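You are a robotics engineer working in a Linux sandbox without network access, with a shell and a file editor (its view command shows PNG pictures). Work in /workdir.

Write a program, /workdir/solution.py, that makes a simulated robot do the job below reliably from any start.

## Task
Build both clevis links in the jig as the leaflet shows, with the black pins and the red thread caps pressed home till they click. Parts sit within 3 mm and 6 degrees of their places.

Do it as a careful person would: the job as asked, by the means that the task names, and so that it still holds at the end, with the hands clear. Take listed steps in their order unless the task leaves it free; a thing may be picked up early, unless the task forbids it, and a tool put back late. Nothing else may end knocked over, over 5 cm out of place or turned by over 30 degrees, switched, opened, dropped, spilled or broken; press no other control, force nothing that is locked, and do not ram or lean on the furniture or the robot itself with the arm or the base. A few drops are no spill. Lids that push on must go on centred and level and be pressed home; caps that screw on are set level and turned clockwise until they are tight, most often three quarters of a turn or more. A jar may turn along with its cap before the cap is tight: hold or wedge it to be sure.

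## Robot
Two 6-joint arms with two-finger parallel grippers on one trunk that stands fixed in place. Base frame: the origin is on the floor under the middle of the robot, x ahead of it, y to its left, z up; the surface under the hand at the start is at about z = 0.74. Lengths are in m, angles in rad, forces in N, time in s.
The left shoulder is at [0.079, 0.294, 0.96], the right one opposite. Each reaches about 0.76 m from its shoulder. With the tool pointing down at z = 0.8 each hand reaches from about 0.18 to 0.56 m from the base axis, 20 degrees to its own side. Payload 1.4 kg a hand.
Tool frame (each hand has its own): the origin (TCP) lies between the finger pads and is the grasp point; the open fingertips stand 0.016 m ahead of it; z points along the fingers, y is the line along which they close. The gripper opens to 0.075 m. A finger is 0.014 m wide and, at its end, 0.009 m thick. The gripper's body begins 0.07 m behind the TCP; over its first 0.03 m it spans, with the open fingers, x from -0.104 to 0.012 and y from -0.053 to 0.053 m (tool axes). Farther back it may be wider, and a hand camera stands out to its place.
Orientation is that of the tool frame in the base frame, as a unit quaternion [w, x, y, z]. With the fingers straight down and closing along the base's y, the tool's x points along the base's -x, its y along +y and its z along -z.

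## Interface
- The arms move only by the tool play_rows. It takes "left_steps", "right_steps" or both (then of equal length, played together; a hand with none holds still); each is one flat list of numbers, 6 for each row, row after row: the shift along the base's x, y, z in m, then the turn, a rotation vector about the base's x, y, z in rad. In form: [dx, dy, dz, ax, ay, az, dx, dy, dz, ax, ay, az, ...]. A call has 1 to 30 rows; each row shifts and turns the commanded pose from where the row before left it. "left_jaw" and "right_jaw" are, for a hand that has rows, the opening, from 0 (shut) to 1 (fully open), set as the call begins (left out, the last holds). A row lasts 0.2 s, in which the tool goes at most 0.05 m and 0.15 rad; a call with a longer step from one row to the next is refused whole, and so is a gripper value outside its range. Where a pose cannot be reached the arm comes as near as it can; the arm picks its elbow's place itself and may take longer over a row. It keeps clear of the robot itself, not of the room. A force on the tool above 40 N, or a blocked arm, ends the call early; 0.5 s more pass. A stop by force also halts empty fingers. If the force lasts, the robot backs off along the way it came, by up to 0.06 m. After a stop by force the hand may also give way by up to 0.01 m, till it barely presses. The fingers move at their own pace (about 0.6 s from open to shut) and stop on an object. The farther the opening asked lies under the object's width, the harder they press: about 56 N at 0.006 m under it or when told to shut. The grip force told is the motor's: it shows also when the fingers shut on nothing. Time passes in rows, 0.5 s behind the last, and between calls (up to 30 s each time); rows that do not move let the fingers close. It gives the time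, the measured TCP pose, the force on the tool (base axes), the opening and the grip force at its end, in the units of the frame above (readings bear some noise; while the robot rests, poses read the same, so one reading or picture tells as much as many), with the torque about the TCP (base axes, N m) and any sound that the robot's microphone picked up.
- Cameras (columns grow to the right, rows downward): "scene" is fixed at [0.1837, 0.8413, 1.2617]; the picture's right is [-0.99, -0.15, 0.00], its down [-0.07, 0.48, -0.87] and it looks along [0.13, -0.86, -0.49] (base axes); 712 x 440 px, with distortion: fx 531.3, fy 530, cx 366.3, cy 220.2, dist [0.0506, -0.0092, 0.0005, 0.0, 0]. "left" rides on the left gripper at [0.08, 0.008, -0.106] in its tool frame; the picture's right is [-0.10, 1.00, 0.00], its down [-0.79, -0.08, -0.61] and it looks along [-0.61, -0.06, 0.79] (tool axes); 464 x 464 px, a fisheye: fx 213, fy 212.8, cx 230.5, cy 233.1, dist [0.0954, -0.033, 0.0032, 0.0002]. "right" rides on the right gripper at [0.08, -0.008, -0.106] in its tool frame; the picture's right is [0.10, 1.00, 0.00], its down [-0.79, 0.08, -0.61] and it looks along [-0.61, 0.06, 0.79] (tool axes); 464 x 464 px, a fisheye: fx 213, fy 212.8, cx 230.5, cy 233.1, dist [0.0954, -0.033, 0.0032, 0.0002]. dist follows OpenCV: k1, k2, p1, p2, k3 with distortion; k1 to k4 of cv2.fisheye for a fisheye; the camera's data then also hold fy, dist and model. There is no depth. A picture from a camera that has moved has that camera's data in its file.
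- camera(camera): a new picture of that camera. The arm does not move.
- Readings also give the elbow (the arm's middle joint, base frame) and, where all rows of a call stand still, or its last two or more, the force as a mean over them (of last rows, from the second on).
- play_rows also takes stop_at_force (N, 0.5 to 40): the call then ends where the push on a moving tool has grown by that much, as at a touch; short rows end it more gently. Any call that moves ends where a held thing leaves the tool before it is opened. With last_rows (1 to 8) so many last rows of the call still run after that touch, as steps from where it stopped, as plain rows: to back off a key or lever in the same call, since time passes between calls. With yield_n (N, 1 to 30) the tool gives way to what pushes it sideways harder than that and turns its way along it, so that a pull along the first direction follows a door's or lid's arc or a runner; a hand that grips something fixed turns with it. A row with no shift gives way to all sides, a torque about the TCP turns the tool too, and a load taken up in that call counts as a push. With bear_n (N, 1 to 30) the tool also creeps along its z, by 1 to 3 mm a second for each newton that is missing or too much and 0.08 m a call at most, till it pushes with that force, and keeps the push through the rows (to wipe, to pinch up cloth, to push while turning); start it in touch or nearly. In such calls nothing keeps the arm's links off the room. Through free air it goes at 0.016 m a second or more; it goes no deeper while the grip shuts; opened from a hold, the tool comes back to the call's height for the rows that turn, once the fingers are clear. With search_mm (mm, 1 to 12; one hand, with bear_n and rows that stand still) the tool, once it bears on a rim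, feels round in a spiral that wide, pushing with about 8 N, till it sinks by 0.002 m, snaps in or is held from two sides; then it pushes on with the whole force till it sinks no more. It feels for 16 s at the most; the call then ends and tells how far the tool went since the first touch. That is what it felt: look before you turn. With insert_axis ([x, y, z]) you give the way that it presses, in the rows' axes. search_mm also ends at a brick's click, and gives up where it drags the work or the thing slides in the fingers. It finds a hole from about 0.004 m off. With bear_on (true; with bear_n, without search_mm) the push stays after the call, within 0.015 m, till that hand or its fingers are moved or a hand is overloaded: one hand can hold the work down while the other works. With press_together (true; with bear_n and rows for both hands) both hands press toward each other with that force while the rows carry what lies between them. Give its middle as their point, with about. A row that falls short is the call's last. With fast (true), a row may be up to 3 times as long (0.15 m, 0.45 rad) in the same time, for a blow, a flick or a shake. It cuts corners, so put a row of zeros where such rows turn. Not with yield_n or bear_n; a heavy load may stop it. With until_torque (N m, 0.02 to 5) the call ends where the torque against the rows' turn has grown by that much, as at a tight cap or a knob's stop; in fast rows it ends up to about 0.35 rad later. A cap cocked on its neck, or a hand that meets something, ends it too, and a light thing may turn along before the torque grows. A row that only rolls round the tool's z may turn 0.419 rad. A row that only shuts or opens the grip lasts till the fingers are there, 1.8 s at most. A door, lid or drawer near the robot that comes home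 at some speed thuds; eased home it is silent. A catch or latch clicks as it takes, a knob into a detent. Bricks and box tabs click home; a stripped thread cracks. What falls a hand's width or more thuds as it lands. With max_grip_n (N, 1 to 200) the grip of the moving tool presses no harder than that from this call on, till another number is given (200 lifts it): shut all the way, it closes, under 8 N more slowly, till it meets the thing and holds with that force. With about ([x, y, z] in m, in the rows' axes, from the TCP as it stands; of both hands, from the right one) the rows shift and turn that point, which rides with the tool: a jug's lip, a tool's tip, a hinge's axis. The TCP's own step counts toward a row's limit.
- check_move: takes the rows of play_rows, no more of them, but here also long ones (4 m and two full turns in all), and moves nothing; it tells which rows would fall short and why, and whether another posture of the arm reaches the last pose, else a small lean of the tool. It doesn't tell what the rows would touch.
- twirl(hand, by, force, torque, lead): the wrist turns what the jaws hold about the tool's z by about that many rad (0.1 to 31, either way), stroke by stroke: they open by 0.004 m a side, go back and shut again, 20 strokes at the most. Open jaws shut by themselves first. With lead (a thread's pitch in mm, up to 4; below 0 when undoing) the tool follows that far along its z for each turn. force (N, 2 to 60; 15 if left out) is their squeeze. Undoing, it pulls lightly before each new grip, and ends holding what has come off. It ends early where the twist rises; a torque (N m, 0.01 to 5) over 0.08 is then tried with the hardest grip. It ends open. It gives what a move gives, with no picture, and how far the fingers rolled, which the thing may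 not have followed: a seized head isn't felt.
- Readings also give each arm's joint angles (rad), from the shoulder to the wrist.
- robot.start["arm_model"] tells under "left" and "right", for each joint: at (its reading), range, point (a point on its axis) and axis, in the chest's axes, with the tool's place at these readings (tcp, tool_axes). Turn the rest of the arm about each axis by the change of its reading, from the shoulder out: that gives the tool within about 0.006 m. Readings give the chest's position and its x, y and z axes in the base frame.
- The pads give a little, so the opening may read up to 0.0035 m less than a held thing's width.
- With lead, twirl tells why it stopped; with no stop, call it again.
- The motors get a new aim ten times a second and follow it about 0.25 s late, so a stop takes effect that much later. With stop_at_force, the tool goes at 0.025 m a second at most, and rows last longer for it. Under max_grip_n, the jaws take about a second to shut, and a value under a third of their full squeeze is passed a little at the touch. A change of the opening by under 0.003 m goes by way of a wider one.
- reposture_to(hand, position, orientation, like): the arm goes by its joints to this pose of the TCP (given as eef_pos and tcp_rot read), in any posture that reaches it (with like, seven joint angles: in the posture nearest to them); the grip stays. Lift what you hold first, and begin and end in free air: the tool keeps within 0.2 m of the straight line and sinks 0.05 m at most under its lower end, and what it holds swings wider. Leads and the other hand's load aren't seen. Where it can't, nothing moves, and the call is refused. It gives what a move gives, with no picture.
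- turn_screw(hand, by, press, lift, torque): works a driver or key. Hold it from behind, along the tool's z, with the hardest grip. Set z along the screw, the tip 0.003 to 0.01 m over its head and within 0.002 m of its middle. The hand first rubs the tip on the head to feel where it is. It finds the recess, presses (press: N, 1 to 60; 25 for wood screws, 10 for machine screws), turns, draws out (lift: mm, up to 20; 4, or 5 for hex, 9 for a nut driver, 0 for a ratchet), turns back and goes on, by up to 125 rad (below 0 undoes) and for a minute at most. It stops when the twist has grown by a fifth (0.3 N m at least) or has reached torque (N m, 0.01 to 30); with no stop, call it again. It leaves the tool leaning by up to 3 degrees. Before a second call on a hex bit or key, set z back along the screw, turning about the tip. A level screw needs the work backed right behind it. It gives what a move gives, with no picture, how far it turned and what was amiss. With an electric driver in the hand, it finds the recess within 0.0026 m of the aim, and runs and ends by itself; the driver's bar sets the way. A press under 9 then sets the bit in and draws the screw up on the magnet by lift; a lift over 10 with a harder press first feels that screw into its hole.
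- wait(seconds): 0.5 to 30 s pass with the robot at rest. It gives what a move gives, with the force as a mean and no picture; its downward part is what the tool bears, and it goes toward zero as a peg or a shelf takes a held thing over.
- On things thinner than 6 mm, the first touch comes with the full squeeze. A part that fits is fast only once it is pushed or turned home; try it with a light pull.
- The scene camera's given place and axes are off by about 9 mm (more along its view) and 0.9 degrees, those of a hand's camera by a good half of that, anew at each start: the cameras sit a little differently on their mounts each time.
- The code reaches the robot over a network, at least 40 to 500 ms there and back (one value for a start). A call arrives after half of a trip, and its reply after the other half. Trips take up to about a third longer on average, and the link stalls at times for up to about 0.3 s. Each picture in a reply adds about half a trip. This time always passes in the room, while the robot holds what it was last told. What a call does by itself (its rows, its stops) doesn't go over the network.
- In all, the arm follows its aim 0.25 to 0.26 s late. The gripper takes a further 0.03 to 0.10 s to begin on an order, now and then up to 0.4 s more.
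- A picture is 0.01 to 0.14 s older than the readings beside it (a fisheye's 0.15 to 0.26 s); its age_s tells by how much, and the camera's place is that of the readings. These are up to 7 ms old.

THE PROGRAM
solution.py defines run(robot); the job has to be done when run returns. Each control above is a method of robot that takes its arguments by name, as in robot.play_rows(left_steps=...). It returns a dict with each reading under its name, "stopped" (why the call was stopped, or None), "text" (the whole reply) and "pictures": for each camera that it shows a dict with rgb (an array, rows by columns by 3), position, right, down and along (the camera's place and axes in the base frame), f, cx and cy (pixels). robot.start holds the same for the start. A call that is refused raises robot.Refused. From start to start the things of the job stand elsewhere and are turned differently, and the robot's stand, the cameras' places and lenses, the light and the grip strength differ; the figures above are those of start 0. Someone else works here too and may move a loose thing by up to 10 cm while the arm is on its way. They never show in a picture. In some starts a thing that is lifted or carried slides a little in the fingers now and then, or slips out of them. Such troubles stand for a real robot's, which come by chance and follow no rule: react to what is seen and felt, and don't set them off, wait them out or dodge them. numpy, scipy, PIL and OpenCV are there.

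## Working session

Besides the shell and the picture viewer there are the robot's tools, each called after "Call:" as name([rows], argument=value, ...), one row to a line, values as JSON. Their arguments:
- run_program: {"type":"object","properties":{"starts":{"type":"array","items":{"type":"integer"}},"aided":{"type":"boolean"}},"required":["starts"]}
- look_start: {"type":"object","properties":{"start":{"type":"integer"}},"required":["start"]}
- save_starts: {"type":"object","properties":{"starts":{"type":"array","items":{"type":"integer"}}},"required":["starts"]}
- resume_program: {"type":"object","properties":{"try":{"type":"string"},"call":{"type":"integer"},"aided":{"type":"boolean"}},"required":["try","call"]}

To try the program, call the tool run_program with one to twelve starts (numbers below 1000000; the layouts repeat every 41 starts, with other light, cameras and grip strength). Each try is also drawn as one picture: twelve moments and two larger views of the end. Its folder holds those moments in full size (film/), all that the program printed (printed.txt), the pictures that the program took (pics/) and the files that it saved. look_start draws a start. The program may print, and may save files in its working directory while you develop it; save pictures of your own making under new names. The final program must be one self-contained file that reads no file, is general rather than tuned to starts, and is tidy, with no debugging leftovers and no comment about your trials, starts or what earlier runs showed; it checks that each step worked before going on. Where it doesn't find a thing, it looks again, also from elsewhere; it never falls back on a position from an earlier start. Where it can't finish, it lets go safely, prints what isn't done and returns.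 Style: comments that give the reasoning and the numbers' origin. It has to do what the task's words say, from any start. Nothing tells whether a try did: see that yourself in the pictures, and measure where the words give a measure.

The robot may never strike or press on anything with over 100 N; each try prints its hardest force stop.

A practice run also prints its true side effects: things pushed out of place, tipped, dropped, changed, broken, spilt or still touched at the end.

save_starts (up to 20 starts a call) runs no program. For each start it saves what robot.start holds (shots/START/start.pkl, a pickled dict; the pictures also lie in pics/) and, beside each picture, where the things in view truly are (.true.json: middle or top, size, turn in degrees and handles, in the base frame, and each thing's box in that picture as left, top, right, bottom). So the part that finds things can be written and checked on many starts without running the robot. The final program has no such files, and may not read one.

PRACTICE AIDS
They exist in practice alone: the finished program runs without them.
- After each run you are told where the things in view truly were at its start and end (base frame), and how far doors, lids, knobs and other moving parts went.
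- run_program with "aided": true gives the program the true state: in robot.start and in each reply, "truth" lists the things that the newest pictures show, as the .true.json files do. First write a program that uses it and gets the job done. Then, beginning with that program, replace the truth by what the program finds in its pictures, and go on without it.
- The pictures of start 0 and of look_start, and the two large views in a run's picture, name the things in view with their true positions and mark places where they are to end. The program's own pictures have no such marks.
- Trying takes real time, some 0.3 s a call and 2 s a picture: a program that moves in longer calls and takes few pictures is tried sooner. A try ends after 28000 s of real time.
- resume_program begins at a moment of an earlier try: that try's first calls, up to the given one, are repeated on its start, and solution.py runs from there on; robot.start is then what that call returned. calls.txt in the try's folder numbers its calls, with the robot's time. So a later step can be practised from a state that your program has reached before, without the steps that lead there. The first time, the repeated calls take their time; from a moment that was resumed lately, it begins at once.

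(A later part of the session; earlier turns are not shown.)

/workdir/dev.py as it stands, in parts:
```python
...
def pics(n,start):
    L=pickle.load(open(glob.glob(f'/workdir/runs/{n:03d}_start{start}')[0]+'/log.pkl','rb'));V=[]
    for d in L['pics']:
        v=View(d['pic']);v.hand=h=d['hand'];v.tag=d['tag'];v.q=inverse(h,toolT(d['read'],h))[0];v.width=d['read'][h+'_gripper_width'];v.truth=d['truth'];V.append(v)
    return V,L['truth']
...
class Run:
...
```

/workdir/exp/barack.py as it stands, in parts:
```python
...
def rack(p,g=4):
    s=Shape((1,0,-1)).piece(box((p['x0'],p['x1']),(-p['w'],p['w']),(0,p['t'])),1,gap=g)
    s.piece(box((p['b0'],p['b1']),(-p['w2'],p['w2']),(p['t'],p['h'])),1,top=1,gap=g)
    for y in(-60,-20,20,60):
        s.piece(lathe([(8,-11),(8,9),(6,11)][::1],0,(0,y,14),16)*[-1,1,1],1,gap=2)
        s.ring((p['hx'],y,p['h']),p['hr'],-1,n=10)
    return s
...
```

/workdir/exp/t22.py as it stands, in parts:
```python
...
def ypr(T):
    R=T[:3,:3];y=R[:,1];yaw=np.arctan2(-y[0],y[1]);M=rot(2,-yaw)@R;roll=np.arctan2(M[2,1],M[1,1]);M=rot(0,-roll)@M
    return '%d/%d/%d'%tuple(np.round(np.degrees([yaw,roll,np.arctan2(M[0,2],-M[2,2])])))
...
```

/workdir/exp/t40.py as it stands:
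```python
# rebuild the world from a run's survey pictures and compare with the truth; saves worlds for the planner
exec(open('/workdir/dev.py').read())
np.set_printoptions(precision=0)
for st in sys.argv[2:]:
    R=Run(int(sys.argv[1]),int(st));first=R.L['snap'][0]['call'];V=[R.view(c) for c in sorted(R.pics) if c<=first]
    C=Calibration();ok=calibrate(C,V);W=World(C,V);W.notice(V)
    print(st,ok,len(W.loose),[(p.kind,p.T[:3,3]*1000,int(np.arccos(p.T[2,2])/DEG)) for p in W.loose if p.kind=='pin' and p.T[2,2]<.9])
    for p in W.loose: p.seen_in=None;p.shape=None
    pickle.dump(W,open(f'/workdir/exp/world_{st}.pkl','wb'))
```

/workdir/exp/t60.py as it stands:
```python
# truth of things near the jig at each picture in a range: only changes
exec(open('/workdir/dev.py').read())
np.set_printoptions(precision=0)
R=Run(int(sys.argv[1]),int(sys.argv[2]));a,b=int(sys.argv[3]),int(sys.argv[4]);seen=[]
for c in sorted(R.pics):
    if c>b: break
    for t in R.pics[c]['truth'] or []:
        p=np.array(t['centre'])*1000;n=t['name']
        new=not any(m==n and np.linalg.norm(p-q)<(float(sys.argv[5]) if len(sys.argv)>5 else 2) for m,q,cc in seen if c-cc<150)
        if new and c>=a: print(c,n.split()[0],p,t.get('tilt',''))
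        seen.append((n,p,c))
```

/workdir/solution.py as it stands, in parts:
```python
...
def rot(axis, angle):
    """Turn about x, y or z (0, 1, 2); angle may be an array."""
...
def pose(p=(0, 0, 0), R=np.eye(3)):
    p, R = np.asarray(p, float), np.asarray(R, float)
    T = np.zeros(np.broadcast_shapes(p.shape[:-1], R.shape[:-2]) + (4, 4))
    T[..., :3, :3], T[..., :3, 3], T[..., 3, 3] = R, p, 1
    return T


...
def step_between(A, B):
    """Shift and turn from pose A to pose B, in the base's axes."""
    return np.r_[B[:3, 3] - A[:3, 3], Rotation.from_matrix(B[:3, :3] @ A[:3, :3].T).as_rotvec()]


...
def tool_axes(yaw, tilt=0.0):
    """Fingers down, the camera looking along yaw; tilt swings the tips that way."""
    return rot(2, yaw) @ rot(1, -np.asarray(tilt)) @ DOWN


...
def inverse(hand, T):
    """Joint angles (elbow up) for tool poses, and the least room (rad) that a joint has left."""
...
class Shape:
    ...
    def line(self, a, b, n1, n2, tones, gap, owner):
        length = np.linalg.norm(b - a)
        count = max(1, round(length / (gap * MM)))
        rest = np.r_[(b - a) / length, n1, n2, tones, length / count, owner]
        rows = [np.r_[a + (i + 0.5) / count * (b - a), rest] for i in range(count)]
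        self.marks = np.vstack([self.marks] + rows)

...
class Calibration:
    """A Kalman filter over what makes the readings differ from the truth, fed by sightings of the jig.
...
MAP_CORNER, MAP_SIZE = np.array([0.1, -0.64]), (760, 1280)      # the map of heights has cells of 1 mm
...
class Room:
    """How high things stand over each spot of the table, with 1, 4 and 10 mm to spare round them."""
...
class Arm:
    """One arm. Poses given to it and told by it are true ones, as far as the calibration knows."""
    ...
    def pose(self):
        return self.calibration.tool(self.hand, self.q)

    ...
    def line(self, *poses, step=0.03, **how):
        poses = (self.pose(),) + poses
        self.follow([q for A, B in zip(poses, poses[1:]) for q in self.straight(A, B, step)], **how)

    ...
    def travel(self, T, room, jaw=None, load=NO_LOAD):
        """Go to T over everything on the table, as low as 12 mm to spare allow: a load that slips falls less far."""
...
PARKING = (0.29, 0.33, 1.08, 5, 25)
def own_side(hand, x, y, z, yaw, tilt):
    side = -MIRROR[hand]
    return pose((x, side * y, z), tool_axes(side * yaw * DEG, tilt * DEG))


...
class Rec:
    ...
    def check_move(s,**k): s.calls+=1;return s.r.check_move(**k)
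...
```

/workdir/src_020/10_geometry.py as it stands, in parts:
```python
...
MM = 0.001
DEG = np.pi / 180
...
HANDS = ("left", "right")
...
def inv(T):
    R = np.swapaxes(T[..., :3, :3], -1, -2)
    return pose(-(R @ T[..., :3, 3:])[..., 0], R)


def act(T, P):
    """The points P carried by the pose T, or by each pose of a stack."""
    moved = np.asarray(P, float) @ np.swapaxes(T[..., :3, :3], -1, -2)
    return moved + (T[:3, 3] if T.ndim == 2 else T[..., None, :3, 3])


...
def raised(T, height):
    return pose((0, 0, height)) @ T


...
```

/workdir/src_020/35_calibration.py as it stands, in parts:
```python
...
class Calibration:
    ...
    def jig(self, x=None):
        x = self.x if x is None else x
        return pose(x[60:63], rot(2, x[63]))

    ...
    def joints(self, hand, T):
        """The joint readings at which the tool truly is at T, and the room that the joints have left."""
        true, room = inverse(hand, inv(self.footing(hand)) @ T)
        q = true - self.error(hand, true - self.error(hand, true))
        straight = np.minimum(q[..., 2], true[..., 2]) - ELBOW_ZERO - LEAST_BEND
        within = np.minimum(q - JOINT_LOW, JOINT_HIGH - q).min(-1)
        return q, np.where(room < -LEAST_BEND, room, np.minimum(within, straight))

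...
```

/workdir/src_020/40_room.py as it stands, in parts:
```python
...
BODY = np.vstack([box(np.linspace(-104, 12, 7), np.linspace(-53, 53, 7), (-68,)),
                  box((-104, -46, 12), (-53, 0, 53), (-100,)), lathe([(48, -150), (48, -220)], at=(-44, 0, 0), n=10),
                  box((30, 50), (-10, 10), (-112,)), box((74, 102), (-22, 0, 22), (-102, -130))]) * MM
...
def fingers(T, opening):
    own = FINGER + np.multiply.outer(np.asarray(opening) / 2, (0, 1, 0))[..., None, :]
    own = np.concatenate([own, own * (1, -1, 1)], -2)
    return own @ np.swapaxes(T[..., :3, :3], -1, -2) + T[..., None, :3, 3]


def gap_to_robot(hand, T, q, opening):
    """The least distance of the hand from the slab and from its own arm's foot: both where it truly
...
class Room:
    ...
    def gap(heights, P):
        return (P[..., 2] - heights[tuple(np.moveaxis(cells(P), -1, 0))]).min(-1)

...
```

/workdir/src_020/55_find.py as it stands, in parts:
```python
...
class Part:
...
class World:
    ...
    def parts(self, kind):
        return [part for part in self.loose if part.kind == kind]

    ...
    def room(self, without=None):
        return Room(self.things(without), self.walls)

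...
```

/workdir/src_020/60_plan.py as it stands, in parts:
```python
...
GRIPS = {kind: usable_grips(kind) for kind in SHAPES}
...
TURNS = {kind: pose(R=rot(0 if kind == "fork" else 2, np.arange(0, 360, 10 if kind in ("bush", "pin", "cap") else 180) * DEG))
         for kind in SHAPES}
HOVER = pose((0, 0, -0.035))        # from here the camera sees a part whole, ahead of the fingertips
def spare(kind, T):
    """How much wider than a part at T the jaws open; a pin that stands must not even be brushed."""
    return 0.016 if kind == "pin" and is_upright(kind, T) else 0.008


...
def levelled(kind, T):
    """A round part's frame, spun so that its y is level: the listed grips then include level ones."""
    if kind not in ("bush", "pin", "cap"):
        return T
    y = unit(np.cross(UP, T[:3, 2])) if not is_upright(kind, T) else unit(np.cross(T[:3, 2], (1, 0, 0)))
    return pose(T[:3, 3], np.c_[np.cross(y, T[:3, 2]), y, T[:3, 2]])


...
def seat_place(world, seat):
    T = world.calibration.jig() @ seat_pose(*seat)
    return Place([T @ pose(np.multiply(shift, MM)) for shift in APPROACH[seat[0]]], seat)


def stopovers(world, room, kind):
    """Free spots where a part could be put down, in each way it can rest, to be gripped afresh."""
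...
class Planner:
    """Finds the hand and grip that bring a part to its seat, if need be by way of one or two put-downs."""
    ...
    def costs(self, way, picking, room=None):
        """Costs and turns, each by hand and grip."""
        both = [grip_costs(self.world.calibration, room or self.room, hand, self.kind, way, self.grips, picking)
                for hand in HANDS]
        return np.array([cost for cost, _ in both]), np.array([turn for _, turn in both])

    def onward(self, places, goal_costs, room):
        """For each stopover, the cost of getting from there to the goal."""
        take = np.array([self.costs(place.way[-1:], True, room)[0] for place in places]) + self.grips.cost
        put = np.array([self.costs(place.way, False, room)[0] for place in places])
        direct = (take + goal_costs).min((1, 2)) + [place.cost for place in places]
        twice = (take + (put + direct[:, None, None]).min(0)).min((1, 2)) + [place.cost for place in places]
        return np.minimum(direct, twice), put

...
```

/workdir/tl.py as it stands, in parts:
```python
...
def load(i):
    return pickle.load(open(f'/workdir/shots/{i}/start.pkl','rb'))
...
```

```bash
cd /workdir; export OMP_NUM_THREADS=1; (python3 exp/t40.py 20 0 14 18 25 & python3 exp/t40.py 20 11 27 34 38; wait) 2>&1 | cut -c1-200; cat > exp/t62.py <<'E'
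# state of the world at a snapshot of a run
exec(open('/workdir/exp/t22.py').read().split("if __name__")[0])
def world_at(n,st,call):
    R=Run(n,st);W=pickle.load(open(f'/workdir/exp/world_{st}.pkl','rb'));s=[s for s in R.L['snap'] if s['call']<=call][-1]
    W.calibration.x=s['x'];W.loose=[Part(k,T) for k,T,f in s['loose']];W.seated={k:Part(k[0],T) for k,T in s['seated'].items()};W.rack=R.L['world']['rack'];return W
E
python3 - <<'E'
exec(open('/workdir/exp/t62.py').read())
W=world_at(20,14,675);print(W.calibration.jig()[:3,3],W.rack[:3,3],[(p.kind,p.T[:3,3]) for p in W.loose])
P=Planner(W,'cap');part=W.loose[0];part.T=levelled('cap',part.T);g=GRIPS['cap']
goal=seat_place(W,('cap','green',1));put,turn=P.costs(goal.way,False);take,tt=P.costs([part.T],True,W.room(part))
tilt=np.arctan2(-g.G[:,2,0],-g.G[:,2,2])/DEG
for h in (0,1):
    print(HANDS[h],'put',[(int(round(tilt[j])),round(put[h,j],1)) for j in np.argsort(put[h])[:60:4] if np.isfinite(put[h,j])])
    print(HANDS[h],'take',[(int(round(tilt[j])),round(take[h,j],1)) for j in np.argsort(take[h])[:60:6] if np.isfinite(take[h,j])])
t0=time.time();pl=stopovers(W,W.room(part),'cap');print(len(pl));on,pp=P.onward(pl,put,W.room(part));print(time.time()-t0)
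for p,o,q in zip(pl,on,pp):
    if np.isfinite(o) or np.isfinite((q+take).min()): print(p.way[-1][:3,3],p.way[-1][:3,2].round(1),round(o,1),(q+take).min().round(1))
E
```

```text
11 True 18 []
27 True 18 []
34 True 18 []
38 True 18 []
0 True 17 [('pin', array([588., -54., 748.]), 81), ('pin', array([ 600., -204.,  749.]), 81)]
14 True 18 []
18 True 18 []
25 True 17 []
load 2.786384344100952 {'blue': 546, 'green': 540, 'bush': 48, 'fork': 866, 'pin': 67, 'cap': 414}
[0.24 0.05 0.75] [ 0.39 -0.19  0.74] [('cap', array([ 0.39, -0.25,  0.76]))]
left put []
left take [(-60, np.float64(0.9)), (-55, np.float64(1.1)), (78, np.float64(1.3)), (68, np.float64(1.3)), (55, np.float64(1.4)), (55, np.float64(1.4)), (78, np.float64(1.5)), (55, np.float64(1.5)), (50, np.float64(1.6)), (50, np.float64(1.7))]
right put []
right take [(-90, np.float64(0.0)), (-90, np.float64(0.0)), (0, np.float64(0.0)), (-78, np.float64(0.1)), (-78, np.float64(0.1)), (-105, np.float64(0.1)), (-105, np.float64(0.1)), (-68, np.float64(0.3)), (-68, np.float64(0.3)), (-60, np.float64(0.6))]
60
34.214031457901
[0.42 0.   0.75] [0. 0. 1.] inf 2.0
[0.38 0.22 0.75] [0. 0. 1.] inf 2.0
[ 0.31 -0.22  0.75] [0. 0. 1.] inf 2.4
[0.5  0.05 0.75] [0. 0. 1.] inf 2.0
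[0.42 0.   0.75] [1. 0. 0.] inf 0.0
[0.38 0.22 0.75] [1. 0. 0.] inf 0.6
[ 0.31 -0.22  0.75] [1. 0. 0.] inf 0.0
[0.5  0.05 0.75] [1. 0. 0.] inf 0.4
[0.42 0.   0.75] [0.9 0.5 0. ] inf 0.0
[0.38 0.22 0.75] [0.9 0.5 0. ] inf 1.4
[ 0.31 -0.22  0.75] [0.9 0.5 0. ] inf 0.0
[0.5  0.05 0.75] [0.9 0.5 0. ] inf 16.6
[0.42 0.   0.75] [0.5 0.9 0. ] inf 0.0
[0.38 0.22 0.75] [0.5 0.9 0. ] inf 1.4
[ 0.31 -0.22  0.75] [0.5 0.9 0. ] inf 0.0
[0.5  0.05 0.75] [0.5 0.9 0. ] inf 0.6
[0.42 0.   0.75] [0. 1. 0.] inf 0.0
[0.38 0.22 0.75] [0. 1. 0.] inf 1.4
[ 0.31 -0.22  0.75] [0. 1. 0.] inf 0.0
[0.5  0.05 0.75] [0. 1. 0.] inf 0.4
[0.42 0.   0.75] [-0.5  0.9  0. ] inf 0.0
[0.38 0.22 0.75] [-0.5  0.9  0. ] inf 0.7
[ 0.31 -0.22  0.75] [-0.5  0.9  0. ] inf 0.0
[0.5  0.05 0.75] [-0.5  0.9  0. ] inf 0.2
[0.42 0.   0.75] [-0.9  0.5  0. ] inf 0.0
[0.38 0.22 0.75] [-0.9  0.5  0. ] inf 0.9
[ 0.31 -0.22  0.75] [-0.9  0.5  0. ] inf 0.0
[0.5  0.05 0.75] [-0.9  0.5  0. ] inf 0.4
[0.42 0.   0.75] [-1.  0.  0.] inf 0.0
[0.38 0.22 0.75] [-1.  0.  0.] inf 0.6
[ 0.31 -0.22  0.75] [-1.  0.  0.] inf 0.0
[0.5  0.05 0.75] [-1.  0.  0.] inf 0.4
[0.42 0.   0.75] [-0.9 -0.5  0. ] inf 0.0
[0.38 0.22 0.75] [-0.9 -0.5  0. ] inf 1.0
[ 0.31 -0.22  0.75] [-0.9 -0.5  0. ] inf 0.0
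[0.5  0.05 0.75] [-0.9 -0.5  0. ] inf 0.6
[0.42 0.   0.75] [-0.5 -0.9  0. ] inf 0.0
[0.38 0.22 0.75] [-0.5 -0.9  0. ] inf 1.0
[ 0.31 -0.22  0.75] [-0.5 -0.9  0. ] inf 0.0
[0.5  0.05 0.75] [-0.5 -0.9  0. ] inf 0.6
[0.42 0.   0.75] [-0. -1.  0.] inf 0.0
[0.38 0.22 0.75] [-0. -1.  0.] inf 1.0
[ 0.31 -0.22  0.75] [-0. -1.  0.] inf 0.0
[0.5  0.05 0.75] [-0. -1.  0.] inf 0.4
[0.42 0.   0.75] [ 0.5 -0.9  0. ] inf 0.0
[0.38 0.22 0.75] [ 0.5 -0.9  0. ] inf 0.7
[ 0.31 -0.22  0.75] [ 0.5 -0.9  0. ] inf 0.0
[0.5  0.05 0.75] [ 0.5 -0.9  0. ] inf 0.3
[0.42 0.   0.75] [ 0.9 -0.5  0. ] inf 0.0
[0.38 0.22 0.75] [ 0.9 -0.5  0. ] inf 0.9
[ 0.31 -0.22  0.75] [ 0.9 -0.5  0. ] inf 0.0
[0.5  0.05 0.75] [ 0.9 -0.5  0. ] inf 0.4
```

```bash
cd /workdir; export OMP_NUM_THREADS=1; cat >> exp/t62.py <<'E'
def margins(W,room,hand,T,opening):
    q,slack=W.calibration.joints(hand,T);opening=opening+np.zeros(len(T));tips,body=fingers(T,opening),act(T,BODY)
    return np.c_[slack*100,(2.75-q[:,2])*100,gap_to_robot(hand,T,q,opening)/MM,room.gap(room.tight,tips)/MM,room.gap(room.wide,body)/MM]
def near_miss(W,room,kind,way,picking,n=6):
    g=GRIPS[kind];held=(TURNS[kind]@g.G[:,None]).reshape(-1,4,4);width=np.repeat(g.width,len(TURNS[kind]));T=way[-1]@held
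    lean=np.arccos(np.clip(-T[:,2,2],-1,1))/DEG;ok=lean<70;held,width,T,lean=held[ok],width[ok],T[ok],lean[ok];wide=width+spare(kind,way[-1])
    for hand in HANDS:
        poses=[(T,wide),(T,width+.003),(raised(T,.02),width if picking else wide)]+([(T@HOVER,wide)] if picking else [(X@held,width) for X in way[:-1]])
        M=np.array([margins(W,room,hand,P,o) for P,o in poses]);m=M.min(0);sc=((m-(3,3,3,.3,2))*(1,1,1,4,1)).min(1)
        print(hand,'slack elbow robot tight wide')
        last=None;k=0
        for j in np.argsort(-sc):
            s=ypr(T[j])
            if s!=last: print('  ',s,'w%.0f'%(width[j]/MM),'lean %.0f'%lean[j],m[j].round(1),M[:,j].argmin(0),(inv(held[j])[:3,3]/MM).round(1));k+=1
            last=s
            if k>=n: break
E
python3 - <<'E'
exec(open('/workdir/exp/t62.py').read())
W=world_at(20,14,675)
near_miss(W,W.room(),'cap',seat_place(W,('cap','green',1)).way,False,8)
E
```

```text
load 1.8595750331878662 {'blue': 546, 'green': 540, 'bush': 48, 'fork': 866, 'pin': 67, 'cap': 414}
left slack elbow robot tight wide
   90/40/0 w16 lean 40 [16.4 57.4 22.1  0.2 18.1] [0 3 0 0 0] [ 4.  -0.  15.6]
   -90/-40/0 w16 lean 40 [43.8 73.7 21.3  0.2  5.1] [2 3 0 0 0] [-7.   0.  15.6]
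   90/40/0 w16 lean 40 [16.3 57.  21.3 -0.8 17.1] [0 3 0 0 0] [ 4.   0.  14.3]
   -90/-40/0 w16 lean 40 [44.1 74.  20.4 -0.8  4.1] [2 3 0 0 0] [-4.  -0.  14.3]
   90/40/0 w16 lean 40 [17.1 56.6 21.3 -0.8 17.1] [0 3 0 0 0] [ 7.   0.  14.3]
   -90/-40/0 w16 lean 40 [43.8 75.1 20.4 -0.8  4.1] [2 3 0 0 0] [-0.  -0.  14.3]
   90/40/0 w16 lean 40 [15.2 57.5 21.3 -0.8 17.1] [0 3 0 0 0] [ 0.   0.  14.3]
   -90/-40/12 w16 lean 41 [53.9 64.7 21.8 -0.8 18.5] [2 3 0 0 0] [-3.9 -0.  16.4]
right slack elbow robot tight wide
   90/40/30 w16 lean 48 [ 68.1 142.9  28.   -2.3  -8.1] [2 0 0 0 0] [ 3.5  0.  13.6]
   90/30/15 w16 lean 33 [ 10.7 184.   24.5  -2.5  15.9] [3 0 0 1 0] [ 3.9 -0.  14.6]
   90/40/30 w16 lean 48 [ 68.1 142.8  27.2  -3.2  -8.9] [2 0 0 0 0] [ 3.5 -0.  12.3]
   90/30/15 w16 lean 33 [ 18.5 180.   23.9  -3.6  14.8] [3 0 0 1 0] [ 0.  -0.  14.3]
   90/30/30 w16 lean 41 [ 83.8 130.6  25.9  -3.7   6.2] [2 0 0 1 0] [ 6.1  0.  12.1]
   90/40/30 w16 lean 48 [ 68.2 142.8  26.5  -4.1  -9.8] [2 0 0 0 0] [ 3.5  0.  11. ]
   90/20/15 w16 lean 25 [ 40.6 164.6  19.2  -4.2  30. ] [3 0 0 1 0] [ 3.9 -0.  14.6]
   90/40/45 w16 lean 57 [ 62.9  98.5  28.5  -3.6 -17.1] [2 0 0 0 3] [ 2.8 -0.  12.8]
```

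```bash
cd /workdir; export OMP_NUM_THREADS=1; W=150 ./lb 20 38 | head -14; python3 - <<'E'
exec(open('/workdir/exp/t62.py').read())
R=Run(20,38);c=[int(l.split()[0]) for l in open(R.dir+'/log.txt') if 'NO MOVE' in l][0]
W=world_at(20,38,c);print(c,W.calibration.jig()[:3,3],[(p.kind,(p.T[:3,3]*1000).round()) for p in W.loose if p.T[0,3]<.3])
p=W.parts('fork')[0];print(p.T.round(3))
near_miss(W,W.room(p),'fork',[p.T],True,8)
print([ (t['name'],t['centre'],t['yaw']) for t in R.pics[[k for k in R.pics if k>c][0]]['truth'] if 'steel' in t['name']])
E
```

```text
 287 527 MOVE fork green 1 left cost 1.7 w70 [0.26 0.24 0.75] 0/0/-25 direct
 327 598 NO MOVE fork [fork green -1] [array[[-0.2 -0.98 -0.02 0.18] [ 0.98 -0.2 -0. 0.27] [-0. -0.02 1. 0.75]]]
 blocked 0 search 1
 329 602 NO MOVE fork [fork green -1] [array[[-0.2 -0.98 -0. 0.18] [ 0.98 -0.2 0. 0.27] [-0. -0. 1. 0.75]]]
 blocked 0 search 1
 331 606 NO MOVE fork [fork green -1] [array[[-0.2 -0.98 0. 0.18] [ 0.98 -0.2 0. 0.27] [-0. 0. 1. 0.75]]]
 blocked 0 search 1
 333 611 NO MOVE fork [fork green -1] [array[[-0.2 -0.98 0. 0.18] [ 0.98 -0.2 0.01 0.27] [-0.01 0. 1. 0.75]]]
 blocked 0 search 27
 391 818 NO MOVE fork [fork green -1] [array[[-0.2 -0.98 -0. 0.18] [ 0.98 -0.2 0.02 0.27] [-0.02 0. 1. 0.75]]]
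 blocked 0 search 16
 425 936 TROUBLE again the right arm fell short of a pose
 blocked 0 search 10
 446 1002 NO MOVE fork [fork green -1] [array[[-0.2 -0.98 -0. 0.18] [ 0.98 -0.2 0.02 0.27] [-0.02 0. 1. 0.75]] array[[-0. 0.03 1. 0.25] [ 0.99 0.13 -0
load 1.6531550884246826 {'blue': 546, 'green': 540, 'bush': 48, 'fork': 866, 'pin': 67, 'cap': 414}
327 [0.24 0.05 0.75] [('fork', array([184., 270., 752.])), ('pin', array([ 238., -233.,  761.])), ('pin', array([ 186., -331.,  761.]))]
[[-0.2  -0.98 -0.02  0.18]
 [ 0.98 -0.2  -0.    0.27]
 [-0.   -0.02  1.    0.75]
 [ 0.    0.    0.    1.  ]]
left slack elbow robot tight wide
   12/0/-24 w70 lean 24 [60.3 29.9  1.9  4.9 41.3] [0 0 0 0 0] [ -1.3 -22.6  10. ]
   12/0/-34 w70 lean 34 [63.3 45.3  0.6  4.9 19.1] [3 2 0 0 0] [ -1.  -22.6  10.3]
   12/0/-44 w70 lean 44 [48.  60.5 -0.   4.7 -3.5] [3 2 0 0 0] [ -0.1 -22.6  11.1]
   -78/-39/30 w12 lean 48 [27.3 40.6 -6.3 -1.8 28.7] [3 2 0 0 0] [-38.9   0.   36.2]
   -78/-39/20 w12 lean 43 [39.6 39.  -7.3 -1.6 34.3] [3 0 0 0 0] [-43.4   0.   28.6]
   -78/-29/20 w12 lean 35 [37.2 23.2 -7.6  0.9 49. ] [3 0 0 0 0] [-43.4   0.   28.6]
   102/39/38 w12 lean 52 [16.1 44.6 -8.  -1.9  8.5] [3 2 0 0 0] [ 38.4  -0.  -15.6]
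   -78/-39/20 w12 lean 43 [38.  39.3 -8.4 -1.6 34.3] [3 0 0 0 0] [-48.1   0.   30.4]
right slack elbow robot tight wide
   102/29/45 w12 lean 52 [ -5.6 206.5 -14.3   0.3  -1.5] [2 3 0 0 0] [ 37.1   0.  -22.2]
   102/29/50 w12 lean 56 [ 31.3 180.6 -14.7   0.1 -13.1] [0 3 0 0 0] [ 36.9  -0.  -28.6]
   102/39/50 w12 lean 60 [ 14.3 196.6 -11.4  -2.3 -16. ] [0 3 0 0 0] [ 33.7  -0.  -24.8]
   102/19/45 w12 lean 48 [ 22.8 185.8 -17.2   2.7   2.7] [2 3 0 0 0] [ 40.6   0.  -25.7]
   102/9/45 w12 lean 46 [ 49.4 162.8 -21.5   4.8   6.9] [2 3 0 0 0] [ 37.1  -0.  -22.2]
   102/9/50 w12 lean 50 [ 63.8 149.1 -21.8   4.8  -6.2] [2 3 0 0 0] [ 36.9   0.  -28.6]
   102/29/45 w12 lean 52 [-21.8 213.6 -16.3   0.3  -1.5] [2 3 0 0 0] [ 40.6   0.  -25.7]
   102/9/38 w12 lean 39 [ 13.8 191.6 -22.1   4.8  25. ] [2 3 0 0 0] [ 38.4  -0.  -15.6]
[('steel clevis fork', [0.18, 0.294, 0.752], 101.0), ('steel clevis fork', [0.205, 0.122, 0.764], 89.0), ('steel clevis fork', [0.285, 0.132, 0.764], 90.0), ('steel clevis fork', [0.285, -0.032, 0.764], -90.0)]
```

```bash
cd /workdir; W=150 ./lb 20 25 | head -50
```

```text
 57 109 MOVE green green 0 left cost 3.4 w25 [0.4 0.37 0.74] 49/-5/2 direct
 340 568 MOVE fork green 1 left cost 1.7 w70 [0.28 0.27 0.75] 29/0/-25 direct
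 blocked 3 search 
 390 656 STUCK fork green 1 7.56
 392 660 MOVE fork green 1 left cost 3.5 w12 [0.17 0.29 0.75] 70/29/0 direct
 457 795 MOVE fork green 1 left cost 3.8 w12 [0.22 0.11 0.76] -62/24/-21 direct
 blocked 0 search 2
 468 816 TROUBLE the fingers did not get the fork
 479 849 MOVE fork green 1 left cost 3.8 w12 [0.23 0.09 0.77] -64/-40/8 direct
 blocked 0 search 4
 520 923 NO MOVE fork [fork green -1] []
 blocked 0 search 28
 579 1115 NO MOVE fork [fork green -1] []
 blocked 0 search 24
 628 1260 NO MOVE fork [fork green -1] []
 855 1710 MOVE cap green 1 left cost 2.1 w16 [ 0.38 -0.13 0.76] -9/0/11 direct
 blocked 0 search 24
 891 1767 NO MOVE fork [fork green -1] []
 blocked 0 search 24
 941 1927 NO MOVE fork [fork green -1] []
 blocked 0 search 24
 991 2086 NO MOVE fork [fork green -1] []
```

```bash
cd /workdir; ls runs/020_start25/ runs/020_start25/film | head -30; grep -n "SLAB" src/30_models.py; grep -l check_move exp/*.py
```

```text
runs/020_start25/:
calls.txt
film
film.png
log.pkl
log.txt
pics
printed.txt
solution.py

runs/020_start25/film:
00_0s.png
01_79s.png
02_141s.png
03_223s.png
04_358s.png
05_556s.png
06_765s.png
07_995s.png
08_1237s.png
09_1522s.png
10_1875s.png
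11_2217s.png
37:SLAB = Shape().piece(box((-200, 162), (-420, 420), (800, 867)))
38:SLAB_FOOT = np.array([163.7, 0, 859.8])         # on the lower edge of its front
39:SLAB_RIM = Shape().wire([SLAB_FOOT + (0, 400, 0), SLAB_FOOT - (0, 400, 0)], UP, -1, gap=3)
exp/e4.py
exp/e7.py
exp/rec.py
```

View /workdir/shots/25/pics/000_scene.png

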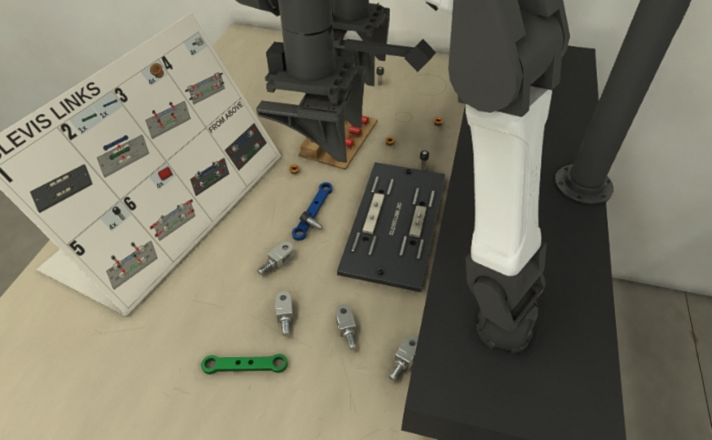

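```bash
cd /workdir; cat exp/e7.py | head -40; cat build.sh; grep -n "def tool_axes" -A6 src/10_geometry.py; ls runs | tr '\n' ' ' | cut -c1-400
```

```text
import pickle,time
def run(robot):
    C=Calibration();A={h:Arm(robot,h,C) for h in HANDS};t0=time.time();out=[]
    A['right'].follow(A['right'].swing(A['right'].pose(),own_side('right',.3,.33,.96,0,0)))
    a=A['left'];h='left'
    for jaw in (.075,.025):
      a.line(pose((.33,.15,.88),tool_axes(-.5)),jaw=jaw)
      cases=[(.1,.77,-90,0,0),(.1,.77,0,0,0),(.1,.77,-45,0,0)]
      if jaw<.05: cases+=[(.1,z,-90,0,0) for z in(.755,.79,.82,.86,.9,.95)]+[(y,.77,-90,0,0) for y in(-.1,0,.2,.3)]+[(.1,.77,-90,t,0) for t in(-30,-15,15,30,45)]+\
         [(.1,.77,y,0,0) for y in (-120,-105,-75,-60,-30,30,60)]+[(.1,.77,-90,0,r) for r in(5,10,20)]+[(.1,.77,0,t,0) for t in(-30,-15,15,30,45)]+[(.3,.77,0,t,0) for t in(-30,0,15,30,45)]+[(.1,z,0,0,0) for z in(.82,.86,.9,.95)]+[(.0,.77,-90,45,0),(.0,.77,-75,45,0),(.0,.77,-105,45,0)]
      for y,z,yaw,tilt,lean in cases:
        lo,hi=.10,.42;why=''
        for k in range(7):
            x=(lo+hi)/2;T=pose((x,y,z),rot(1,lean*DEG)@tool_axes(yaw*DEG,tilt*DEG))
            t=robot.check_move(left_steps=step_between(a.aim,T).tolist())['text']
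            if 'every row' in t: hi=x
            else: lo=x;why=t.split('row 1: ')[-1].split(';')[0][-22:]
        out.append((jaw,y,z,yaw,tilt,lean,round(hi,3),why))
    pickle.dump(out,open('log.pkl','wb'));open('out.txt','w').write('\n'.join(map(str,out)))
#!/bin/bash
# build.sh exp/eN.py : src + recorder + experiment
cd /workdir; cat src/[1-8]*.py exp/rec.py "$@" > solution.py; python3 -m py_compile solution.py
116:def tool_axes(yaw, tilt=0.0):
117-    """Fingers down, the camera looking along yaw; tilt swings the tips that way."""
118-    return rot(2, yaw) @ rot(1, -np.asarray(tilt)) @ DOWN
119-
120-
121-def link_angles(q):
122-    return np.stack([q[..., 1], q[..., 1] + q[..., 2] - ELBOW_ZERO, q[..., 1:4].sum(-1)], -1)
004_start5 005_start1 006_start1 007_start4 008_start1 009_start1 009_start2 010_start0 010_start10 010_start12 010_start16 010_start19 010_start20 010_start24 010_start25 010_start28 010_start3 010_start33 010_start5 011_start25 012_start11 012_start12 012_start14 012_start16 012_start19 012_start20 012_start27 012_start28 012_start3 012_start4 012_start7 012_start8 013_start3 013_start4 013_star
```

```bash
cd /workdir; cat > exp/e14.py <<'E'
def run(robot):
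    C=Calibration();A={h:Arm(robot,h,C,[]) for h in HANDS};out=[]
    room=Room([],np.zeros(MAP_SIZE,np.float32))
    A['right'].travel(own_side('right',*PARKING),room)
    a=A['left'];h='left'
    for jaw in (.075,.02):
      a.line(pose((.30,.22,.84),tool_axes(0,-20*DEG)),jaw=jaw)
      cases=[(y,.757,yaw,roll,tilt) for y in (.29,.12) for yaw,roll,tilt in [(0,0,-15),(0,0,-25),(0,0,-35),(0,0,-45),(15,0,-35),(30,0,-35),(-30,0,-35),(-78,-30,20),(-78,-40,20),(-90,-50,0),(70,30,0),(90,45,0),(45,20,-25),(-45,-20,-25)]]
      for y,z,yaw,roll,tilt in cases:
        R=rot(2,yaw*DEG)@rot(0,roll*DEG)@tool_axes(0,tilt*DEG)
        xs=np.arange(.08,.3,.001);Ts=pose(np.c_[xs,0*xs+y,0*xs+z],R[None]+np.zeros((len(xs),3,3)));q,sl=inverse(h,Ts)
        g=gap_to_robot(h,Ts,q,np.full(len(xs),jaw));bad=np.flatnonzero(g<0);mine=xs[bad[-1]] if len(bad) else 0
        bad=np.flatnonzero((sl<0)|(q[:,2]>2.75));mine2=xs[bad[-1]] if len(bad) else 0
        lo,hi=.09,.25;why=''
        for k in range(6):
            x=(lo+hi)/2;T=pose((x,y,z),R)
            t=robot.check_move(left_steps=step_between(a.aim,T).tolist())['text']
            if 'every row' in t: hi=x
            else: lo=x;why=t.split('row 1: ')[-1].split(';')[0][-30:]
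        out.append(f'{jaw} {y} {yaw}/{roll}/{tilt} robot {hi:.3f} mine {mine:.3f} ik {mine2:.3f} {why}')
    open('out.txt','w').write('\n'.join(out))
E
cat src/[1-8]*.py > /tmp/s.py; echo 'def say(*a): pass' >> /tmp/s.py; cat /tmp/s.py exp/e14.py > solution.py; python3 -m py_compile solution.py
```

```text
(no output)
```

Call:
run_program(starts=[25], aided=true)

```text
start 25: the program ran to its end; ended at 37 s after 339 calls; force stops 0; side effects: none; picture: runs/021_start25/film.png
truly, at the start (base frame, m): blue link bar middle [0.396, 0.061, 0.745], turned -96.0 degrees; bronze bush middle [0.463, -0.033, 0.745], turned 29.0 degrees; steel clevis fork middle [0.179, 0.316, 0.752], turned 71.0 degrees; bronze bush middle [0.516, -0.304, 0.745], turned 155.0 degrees; steel clevis fork middle [0.271, 0.287, 0.752], turned 119.0 degrees; green link bar middle [0.399, 0.374, 0.745], turned 15.0 degrees; bronze bush middle [0.301, -0.164, 0.745], turned 111.0 degrees; steel clevis fork middle [0.419, 0.191, 0.752], turned 61.0 degrees; bronze bush middle [0.214, -0.253, 0.745], turned -7.0 degrees; steel clevis fork middle [0.369, 0.287, 0.752], turned 112.0 degrees; black lock pin middle [0.367, -0.367, 0.761], turned -108.0 degrees; red thread cap middle [0.388, -0.091, 0.754], turned -99.0 degrees; black lock pin middle [0.518, -0.169, 0.761], turned -65.0 degrees; red thread cap middle [0.381, -0.131, 0.754], turned -99.0 degrees; black lock pin middle [0.221, -0.103, 0.761], turned 60.0 degrees; red thread cap middle [0.375, -0.17, 0.754], turned -99.0 degrees
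truly, at the end (base frame, m): blue link bar middle [0.396, 0.061, 0.745], turned -96.0 degrees; bronze bush middle [0.463, -0.033, 0.745], turned 29.0 degrees; steel clevis fork middle [0.179, 0.316, 0.752], turned 71.0 degrees; bronze bush middle [0.516, -0.304, 0.745], turned 155.0 degrees; steel clevis fork middle [0.271, 0.287, 0.752], turned 119.0 degrees; green link bar middle [0.399, 0.374, 0.745], turned 15.0 degrees; bronze bush middle [0.301, -0.164, 0.745], turned 111.0 degrees; steel clevis fork middle [0.419, 0.191, 0.752], turned 61.0 degrees; bronze bush middle [0.214, -0.253, 0.745], turned -7.0 degrees; steel clevis fork middle [0.369, 0.287, 0.752], turned 112.0 degrees; black lock pin middle [0.367, -0.367, 0.761], turned -108.0 degrees; red thread cap middle [0.388, -0.091, 0.754], turned -99.0 degrees; black lock pin middle [0.518, -0.169, 0.761], turned -65.0 degrees; red thread cap middle [0.381, -0.131, 0.754], turned -99.0 degrees; black lock pin middle [0.221, -0.103, 0.761], turned 60.0 degrees; red thread cap middle [0.375, -0.17, 0.754], turned -99.0 degrees
```

```bash
cd /workdir; cat runs/021_start25/out.txt | cut -c1-90
```

```text
0.075 0.29 0/0/-15 robot 0.165 mine 0.187 ik 0.134 rm would meet the robot's body
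0.075 0.29 0/0/-25 robot 0.155 mine 0.173 ik 0.099 rm would meet the robot's body
0.075 0.29 0/0/-35 robot 0.148 mine 0.175 ik 0.000 rm would meet the robot's body
0.075 0.29 0/0/-45 robot 0.140 mine 0.177 ik 0.000 rm would meet the robot's body
0.075 0.29 15/0/-35 robot 0.162 mine 0.180 ik 0.000 rm would meet the robot's body
0.075 0.29 30/0/-35 robot 0.180 mine 0.190 ik 0.000 rm would meet the robot's body
0.075 0.29 -30/0/-35 robot 0.180 mine 0.195 ik 0.000 rm would meet the robot's body
0.075 0.29 -78/-30/20 robot 0.208 mine 0.207 ik 0.122 rm would meet the robot's body
0.075 0.29 -78/-40/20 robot 0.203 mine 0.205 ik 0.084 rm would meet the robot's body
0.075 0.29 -90/-50/0 robot 0.195 mine 0.204 ik 0.000 rm would meet the robot's body
0.075 0.29 70/30/0 robot 0.205 mine 0.204 ik 0.112 rm would meet the robot's body
0.075 0.29 90/45/0 robot 0.195 mine 0.205 ik 0.000 rm would meet the robot's body
0.075 0.29 45/20/-25 robot 0.195 mine 0.198 ik 0.086 rm would meet the robot's body
0.075 0.29 -45/-20/-25 robot 0.195 mine 0.201 ik 0.080 rm would meet the robot's body
0.075 0.12 0/0/-15 robot 0.162 mine 0.171 ik 0.000 rm would meet the robot's body
0.075 0.12 0/0/-25 robot 0.155 mine 0.173 ik 0.000 rm would meet the robot's body
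0.075 0.12 0/0/-35 robot 0.148 mine 0.175 ik 0.000 rm would meet the robot's body
0.075 0.12 0/0/-45 robot 0.138 mine 0.177 ik 0.000 rm would meet the robot's body
0.075 0.12 15/0/-35 robot 0.162 mine 0.180 ik 0.000 rm would meet the robot's body
0.075 0.12 30/0/-35 robot 0.180 mine 0.190 ik 0.000 rm would meet the robot's body
0.075 0.12 -30/0/-35 robot 0.180 mine 0.195 ik 0.000 rm would meet the robot's body
0.075 0.12 -78/-30/20 robot 0.208 mine 0.207 ik 0.096 rm would meet the robot's body
0.075 0.12 -78/-40/20 robot 0.203 mine 0.205 ik 0.000 rm would meet the robot's body
0.075 0.12 -90/-50/0 robot 0.195 mine 0.204 ik 0.299 rm would meet the robot's body
0.075 0.12 70/30/0 robot 0.205 mine 0.204 ik 0.099 rm would meet the robot's body
0.075 0.12 90/45/0 robot 0.195 mine 0.205 ik 0.123 rm would meet the robot's body
0.075 0.12 45/20/-25 robot 0.195 mine 0.198 ik 0.000 rm would meet the robot's body
0.075 0.12 -45/-20/-25 robot 0.195 mine 0.201 ik 0.000 rm would meet the robot's body
0.02 0.29 0/0/-15 robot 0.162 mine 0.187 ik 0.134 rm would meet the robot's body
0.02 0.29 0/0/-25 robot 0.155 mine 0.173 ik 0.099 rm would meet the robot's body
0.02 0.29 0/0/-35 robot 0.148 mine 0.175 ik 0.000 rm would meet the robot's body
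0.02 0.29 0/0/-45 robot 0.138 mine 0.177 ik 0.000 rm would meet the robot's body
0.02 0.29 15/0/-35 robot 0.157 mine 0.173 ik 0.000 rm would meet the robot's body
0.02 0.29 30/0/-35 robot 0.165 mine 0.176 ik 0.000 rm would meet the robot's body
0.02 0.29 -30/0/-35 robot 0.165 mine 0.181 ik 0.000 rm would meet the robot's body
0.02 0.29 -78/-30/20 robot 0.182 mine 0.183 ik 0.122 rm would meet the robot's body
0.02 0.29 -78/-40/20 robot 0.175 mine 0.184 ik 0.084 rm would meet the robot's body
0.02 0.29 -90/-50/0 robot 0.165 mine 0.187 ik 0.000 rm would meet the robot's body
0.02 0.29 70/30/0 robot 0.177 mine 0.182 ik 0.112 rm would meet the robot's body
0.02 0.29 90/45/0 robot 0.167 mine 0.186 ik 0.000 rm would meet the robot's body
0.02 0.29 45/20/-25 robot 0.172 mine 0.179 ik 0.086 rm would meet the robot's body
0.02 0.29 -45/-20/-25 robot 0.172 mine 0.183 ik 0.080 rm would meet the robot's body
0.02 0.12 0/0/-15 robot 0.162 mine 0.171 ik 0.000 rm would meet the robot's body
0.02 0.12 0/0/-25 robot 0.155 mine 0.173 ik 0.000 rm would meet the robot's body
0.02 0.12 0/0/-35 robot 0.148 mine 0.175 ik 0.000 rm would meet the robot's body
0.02 0.12 0/0/-45 robot 0.138 mine 0.177 ik 0.000 rm would meet the robot's body
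0.02 0.12 15/0/-35 robot 0.157 mine 0.173 ik 0.000 rm would meet the robot's body
0.02 0.12 30/0/-35 robot 0.165 mine 0.176 ik 0.000 rm would meet the robot's body
0.02 0.12 -30/0/-35 robot 0.165 mine 0.181 ik 0.000 rm would meet the robot's body
0.02 0.12 -78/-30/20 robot 0.182 mine 0.183 ik 0.096 rm would meet the robot's body
0.02 0.12 -78/-40/20 robot 0.175 mine 0.184 ik 0.000 rm would meet the robot's body
0.02 0.12 -90/-50/0 robot 0.165 mine 0.187 ik 0.299 rm would meet the robot's body
0.02 0.12 70/30/0 robot 0.177 mine 0.182 ik 0.099 rm would meet the robot's body
0.02 0.12 90/45/0 robot 0.167 mine 0.186 ik 0.123 rm would meet the robot's body
0.02 0.12 45/20/-25 robot 0.172 mine 0.179 ik 0.000 rm would meet the robot's body
0.02 0.12 -45/-20/-25 robot 0.172 mine 0.183 ik 0.000 rm would meet the robot's body
```

```bash
cd /workdir; W=150 ./lg 20 25 340 470 ' (settle|carry|hover|width|jig|lookout|spot|first|rack) ' | cut -c1-130 | head -90; export OMP_NUM_THREADS=1; python3 exp/t60.py 20 25 340 520
```

```text
 340  568 SEATED m0.78 s0.65 l409 [-1.54 0.04 0.04 -1.12 0.09 -0.06] [1.43 1.43 0.91 0.72 0.77]
 340  568 HOME ('fork', 'blue', -1)
 340  568 MOVE ('fork', 'green', 1) left cost 1.7 w70 [0.28 0.27 0.75] 29/0/-25 direct
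 351  588 held [-1.23 -0.35 -0.12 -0.93 0.27 -0.22] m0.65 s0.68 l473
 353  591 held [ 1.37 0.05 -1.25 0.53 0.27 0.76] m0.75 s0.62 l471
 355  594 held [ 0.11 0.07 0.01 -0.22 0.34 -0.03] m0.76 s0.65 l472
 355  594 line_up [-3.17 -3.15 2.81] [-0.67 0.13 -0.19]
 357  598 held [-1.9 0.24 -0.02 1.1 -7.17 -1.24] m0.67 s0.73 l432
 357  598 line_up [-2.07 -4.47 1.24] [-1.26 -7.55 1.42]
 359  601 held [ 1.93 -0.45 0.22 -0.94 7.79 1.72] m0.77 s0.69 l480
 359  601 line_up [-0.82 -2.82 13.09] [-0.95 7.73 -1.58]
 361  605 held [-0.01 0.16 -0.25 -0.12 -0.77 -0.37] m0.75 s0.66 l474
 361  605 line_up [-3.45 -2.59 1.04] [-0.45 -1.23 0.31]
 362  607 advance [43 0 0] [39.94 -2.63 5.08] []
 363  608 advance [39.94 0. -2. ] [38.92 -2.31 5.08] []
 366  612 PUSH left 0/0/-25 39.94
 375  632 press 2 [-1.24 5.43 3.59 1.43 0.76 -0.32] []
 376  632 felt 7.79
 378  634 SEATED m0.58 s0.50 l372 [ 3.65 1.24 0.25 -3.19 -0.25 -4.64] [1.05 1.07 0.96 0.94 0.8 0.77]
 378  634 PUSH left 0/0/-25 39.94
 385  650 press 2 [-3.39 3.61 4.65 0.95 1.08 -0.2 ] []
 386  651 felt 4.58
 388  653 SEATED m0.50 s0.42 l367 [ 4.54 1.1 0.21 -3.2 -0.19 -2.84] [0.84 0.93 0.92 0.8 0.71 0.66]
 390  656 SEATED m0.64 s0.42 l392 [ 7.56 1.3 -0.05 -4.43 0.13 -0.1 ] [0.97 1.06 0.99 0.99 0.85 0.75]
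 390  656 STUCK ('fork', 'green', 1) 7.56
 390  656 MOVE ('fork', 'green', 1) left cost 2.9 w12 [0.2 0.11 0.76] -90/-26/10 direct
 392  660 REPLAN
 392  660 MOVE ('fork', 'green', 1) left cost 3.5 w12 [0.17 0.29 0.75] 70/29/0 direct
 407  690 held [-0.96 0.35 1.53 0.45 -1.73 0.29] m0.82 s0.47 l584
 409  693 held [-1.27 -0.39 -1.14 0.47 0.98 -0.61] m0.42 s0.29 l579
 409  693 SLID? [ -1.27 0.93 -14.03 11.05 14.66 0.62] m0.42>0.84 s0.29>0.52
 411  697 held [-1.07 1.76 -1.84 2.49 1.11 0.22] m0.35 s0.24 l587
 411  697 SLID? [ -8.23 -0.41 -16.48 5.33 20.54 -3.11] m0.35>0.77 s0.24>0.44
 411  697 line_up [ 6.39 -0.73 20.92] [-14.32 -3.97 15.04]
 413  701 held [ 1.58 -0.54 -0.45 -1.19 0.41 1.23] m0.34 s0.24 l522
 413  701 SLID? [-11.79 -1.09 -12.37 -3.83 19.07 0.65] m0.34>0.46 s0.24>0.29
 413  701 line_up [ 6.37 9.28 12.4 ] [ 1.19 2.7 -1.25]
 415  705 held [ 1.24 -0.17 1.91 1.57 -1.7 -0.26] m0.42 s0.26 l524
 415  705 SLID? [ -8.95 0.73 -13.69 0.62 14.07 0.24] m0.42>0.54 s0.26>0.34
 415  705 line_up [ 6.87 10.17 12.24] [ 1.59 3.55 -0.88]
 417  708 held [ 2.45 0.18 0.58 2.44 -1.12 -0.38] m0.42 s0.27 l526
 417  708 SLID? [-10.14 -0.68 -14.72 1.93 15.18 -2.07] m0.42>0.62 s0.27>0.31
 417  708 line_up [ 5.07 8.58 12.29] [ 1.61 3.02 -0.28]
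 418  711 advance [43 0 0] [48.34 8.16 15.09] []
 419  714 advance [28 0 0] [42.72 8.3 16.35] []
 420  717 advance [42.72 0. -2. ] [47.19 10.07 15.52] []
 423  720 PUSH left 0/0/-25 42.72
 434  748 press 2 [ 2.66 -3.78 -0.1 -0.51 -0.63 0.84] []
 435  748 felt -3.17
 437  750 SEATED m0.47 s0.44 l362 [ 4.14 0.64 0. -4.18 -0.13 -0.22] [0.88 0.91 0.85 0.87 0.79 0.7 ]
 437  750 PUSH left 0/0/-25 42.72
 444  767 press 2 [ 1.59 -3.58 0.05 -0.28 -0.25 0.61] []
 445  768 felt -2.95
 447  769 SEATED m0.44 s0.41 l366 [ 3.65 0.77 -0.02 -3.76 -0.15 0.23] [0.86 0.86 0.86 0.75 0.58 0.49]
 449  773 SEATED m0.51 s0.41 l380 [ 0.12 2.04 0.07 -4.39 -0.03 -2.32] [0.92 0.87 0.7 0.72 0.57 0.32]
 451  776 SEATED m0.45 s0.33 l411 [ 0.55 3.56 -0.04 -0.84 -0.08 0.06] [0.77 0.85 0.7 0.6 0.6 0.42]
 453  781 SEATED m0.48 s0.39 l384 [ 1.2 1.95 0. -4.25 -0.03 -0.91] [0.87 0.83 0.84 0.71 0.55 0.3 ]
 455  785 search fork [0.2 0.1 0.76] left ['pin', 'pin', 'pin', 'cap', 'cap', 'cap', 'cap', 'pin', 'fork']
 457  795 search fork [0.15 0.1 0.74] left ['pin', 'pin', 'pin', 'cap', 'cap', 'cap', 'cap', 'pin', 'fork', 'fork']
 457  795 MOVE ('fork', 'green', 1) left cost 3.8 w12 [0.22 0.11 0.76] -62/24/-21 direct
 468  816 TROUBLE the fingers did not get the fork
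340 steel [285. -31. 764.] 90
351 steel [275. 287. 771.] 90
353 steel [203. 161. 771.] 91
355 steel [208. 161. 771.] 91
359 steel [208. 163. 781.] 91
368 steel [213. 176. 764.] 90
378 steel [211. 146. 765.] 103
388 steel [213. 143. 765.] 103
407 steel [181. 317. 764.] 92
409 steel [197. 165. 783.] 106
411 steel [201. 168. 783.] 105
413 steel [204. 170. 786.] 100
417 steel [215. 141. 766.] 100
425 steel [189. 173. 765.] 99
437 steel [182. 156. 764.] 90
437 steel [225. 117. 768.] 86
447 steel [155. 152. 752.] 91
494 steel [229. 156. 784.] 87
496 steel [206. 164. 769.] 89
498 steel [205. 164. 764.] 90
504 steel [205. 163. 767.] 90
512 steel [203. 150. 764.] 90
520 steel [205. 119. 764.] 90
```

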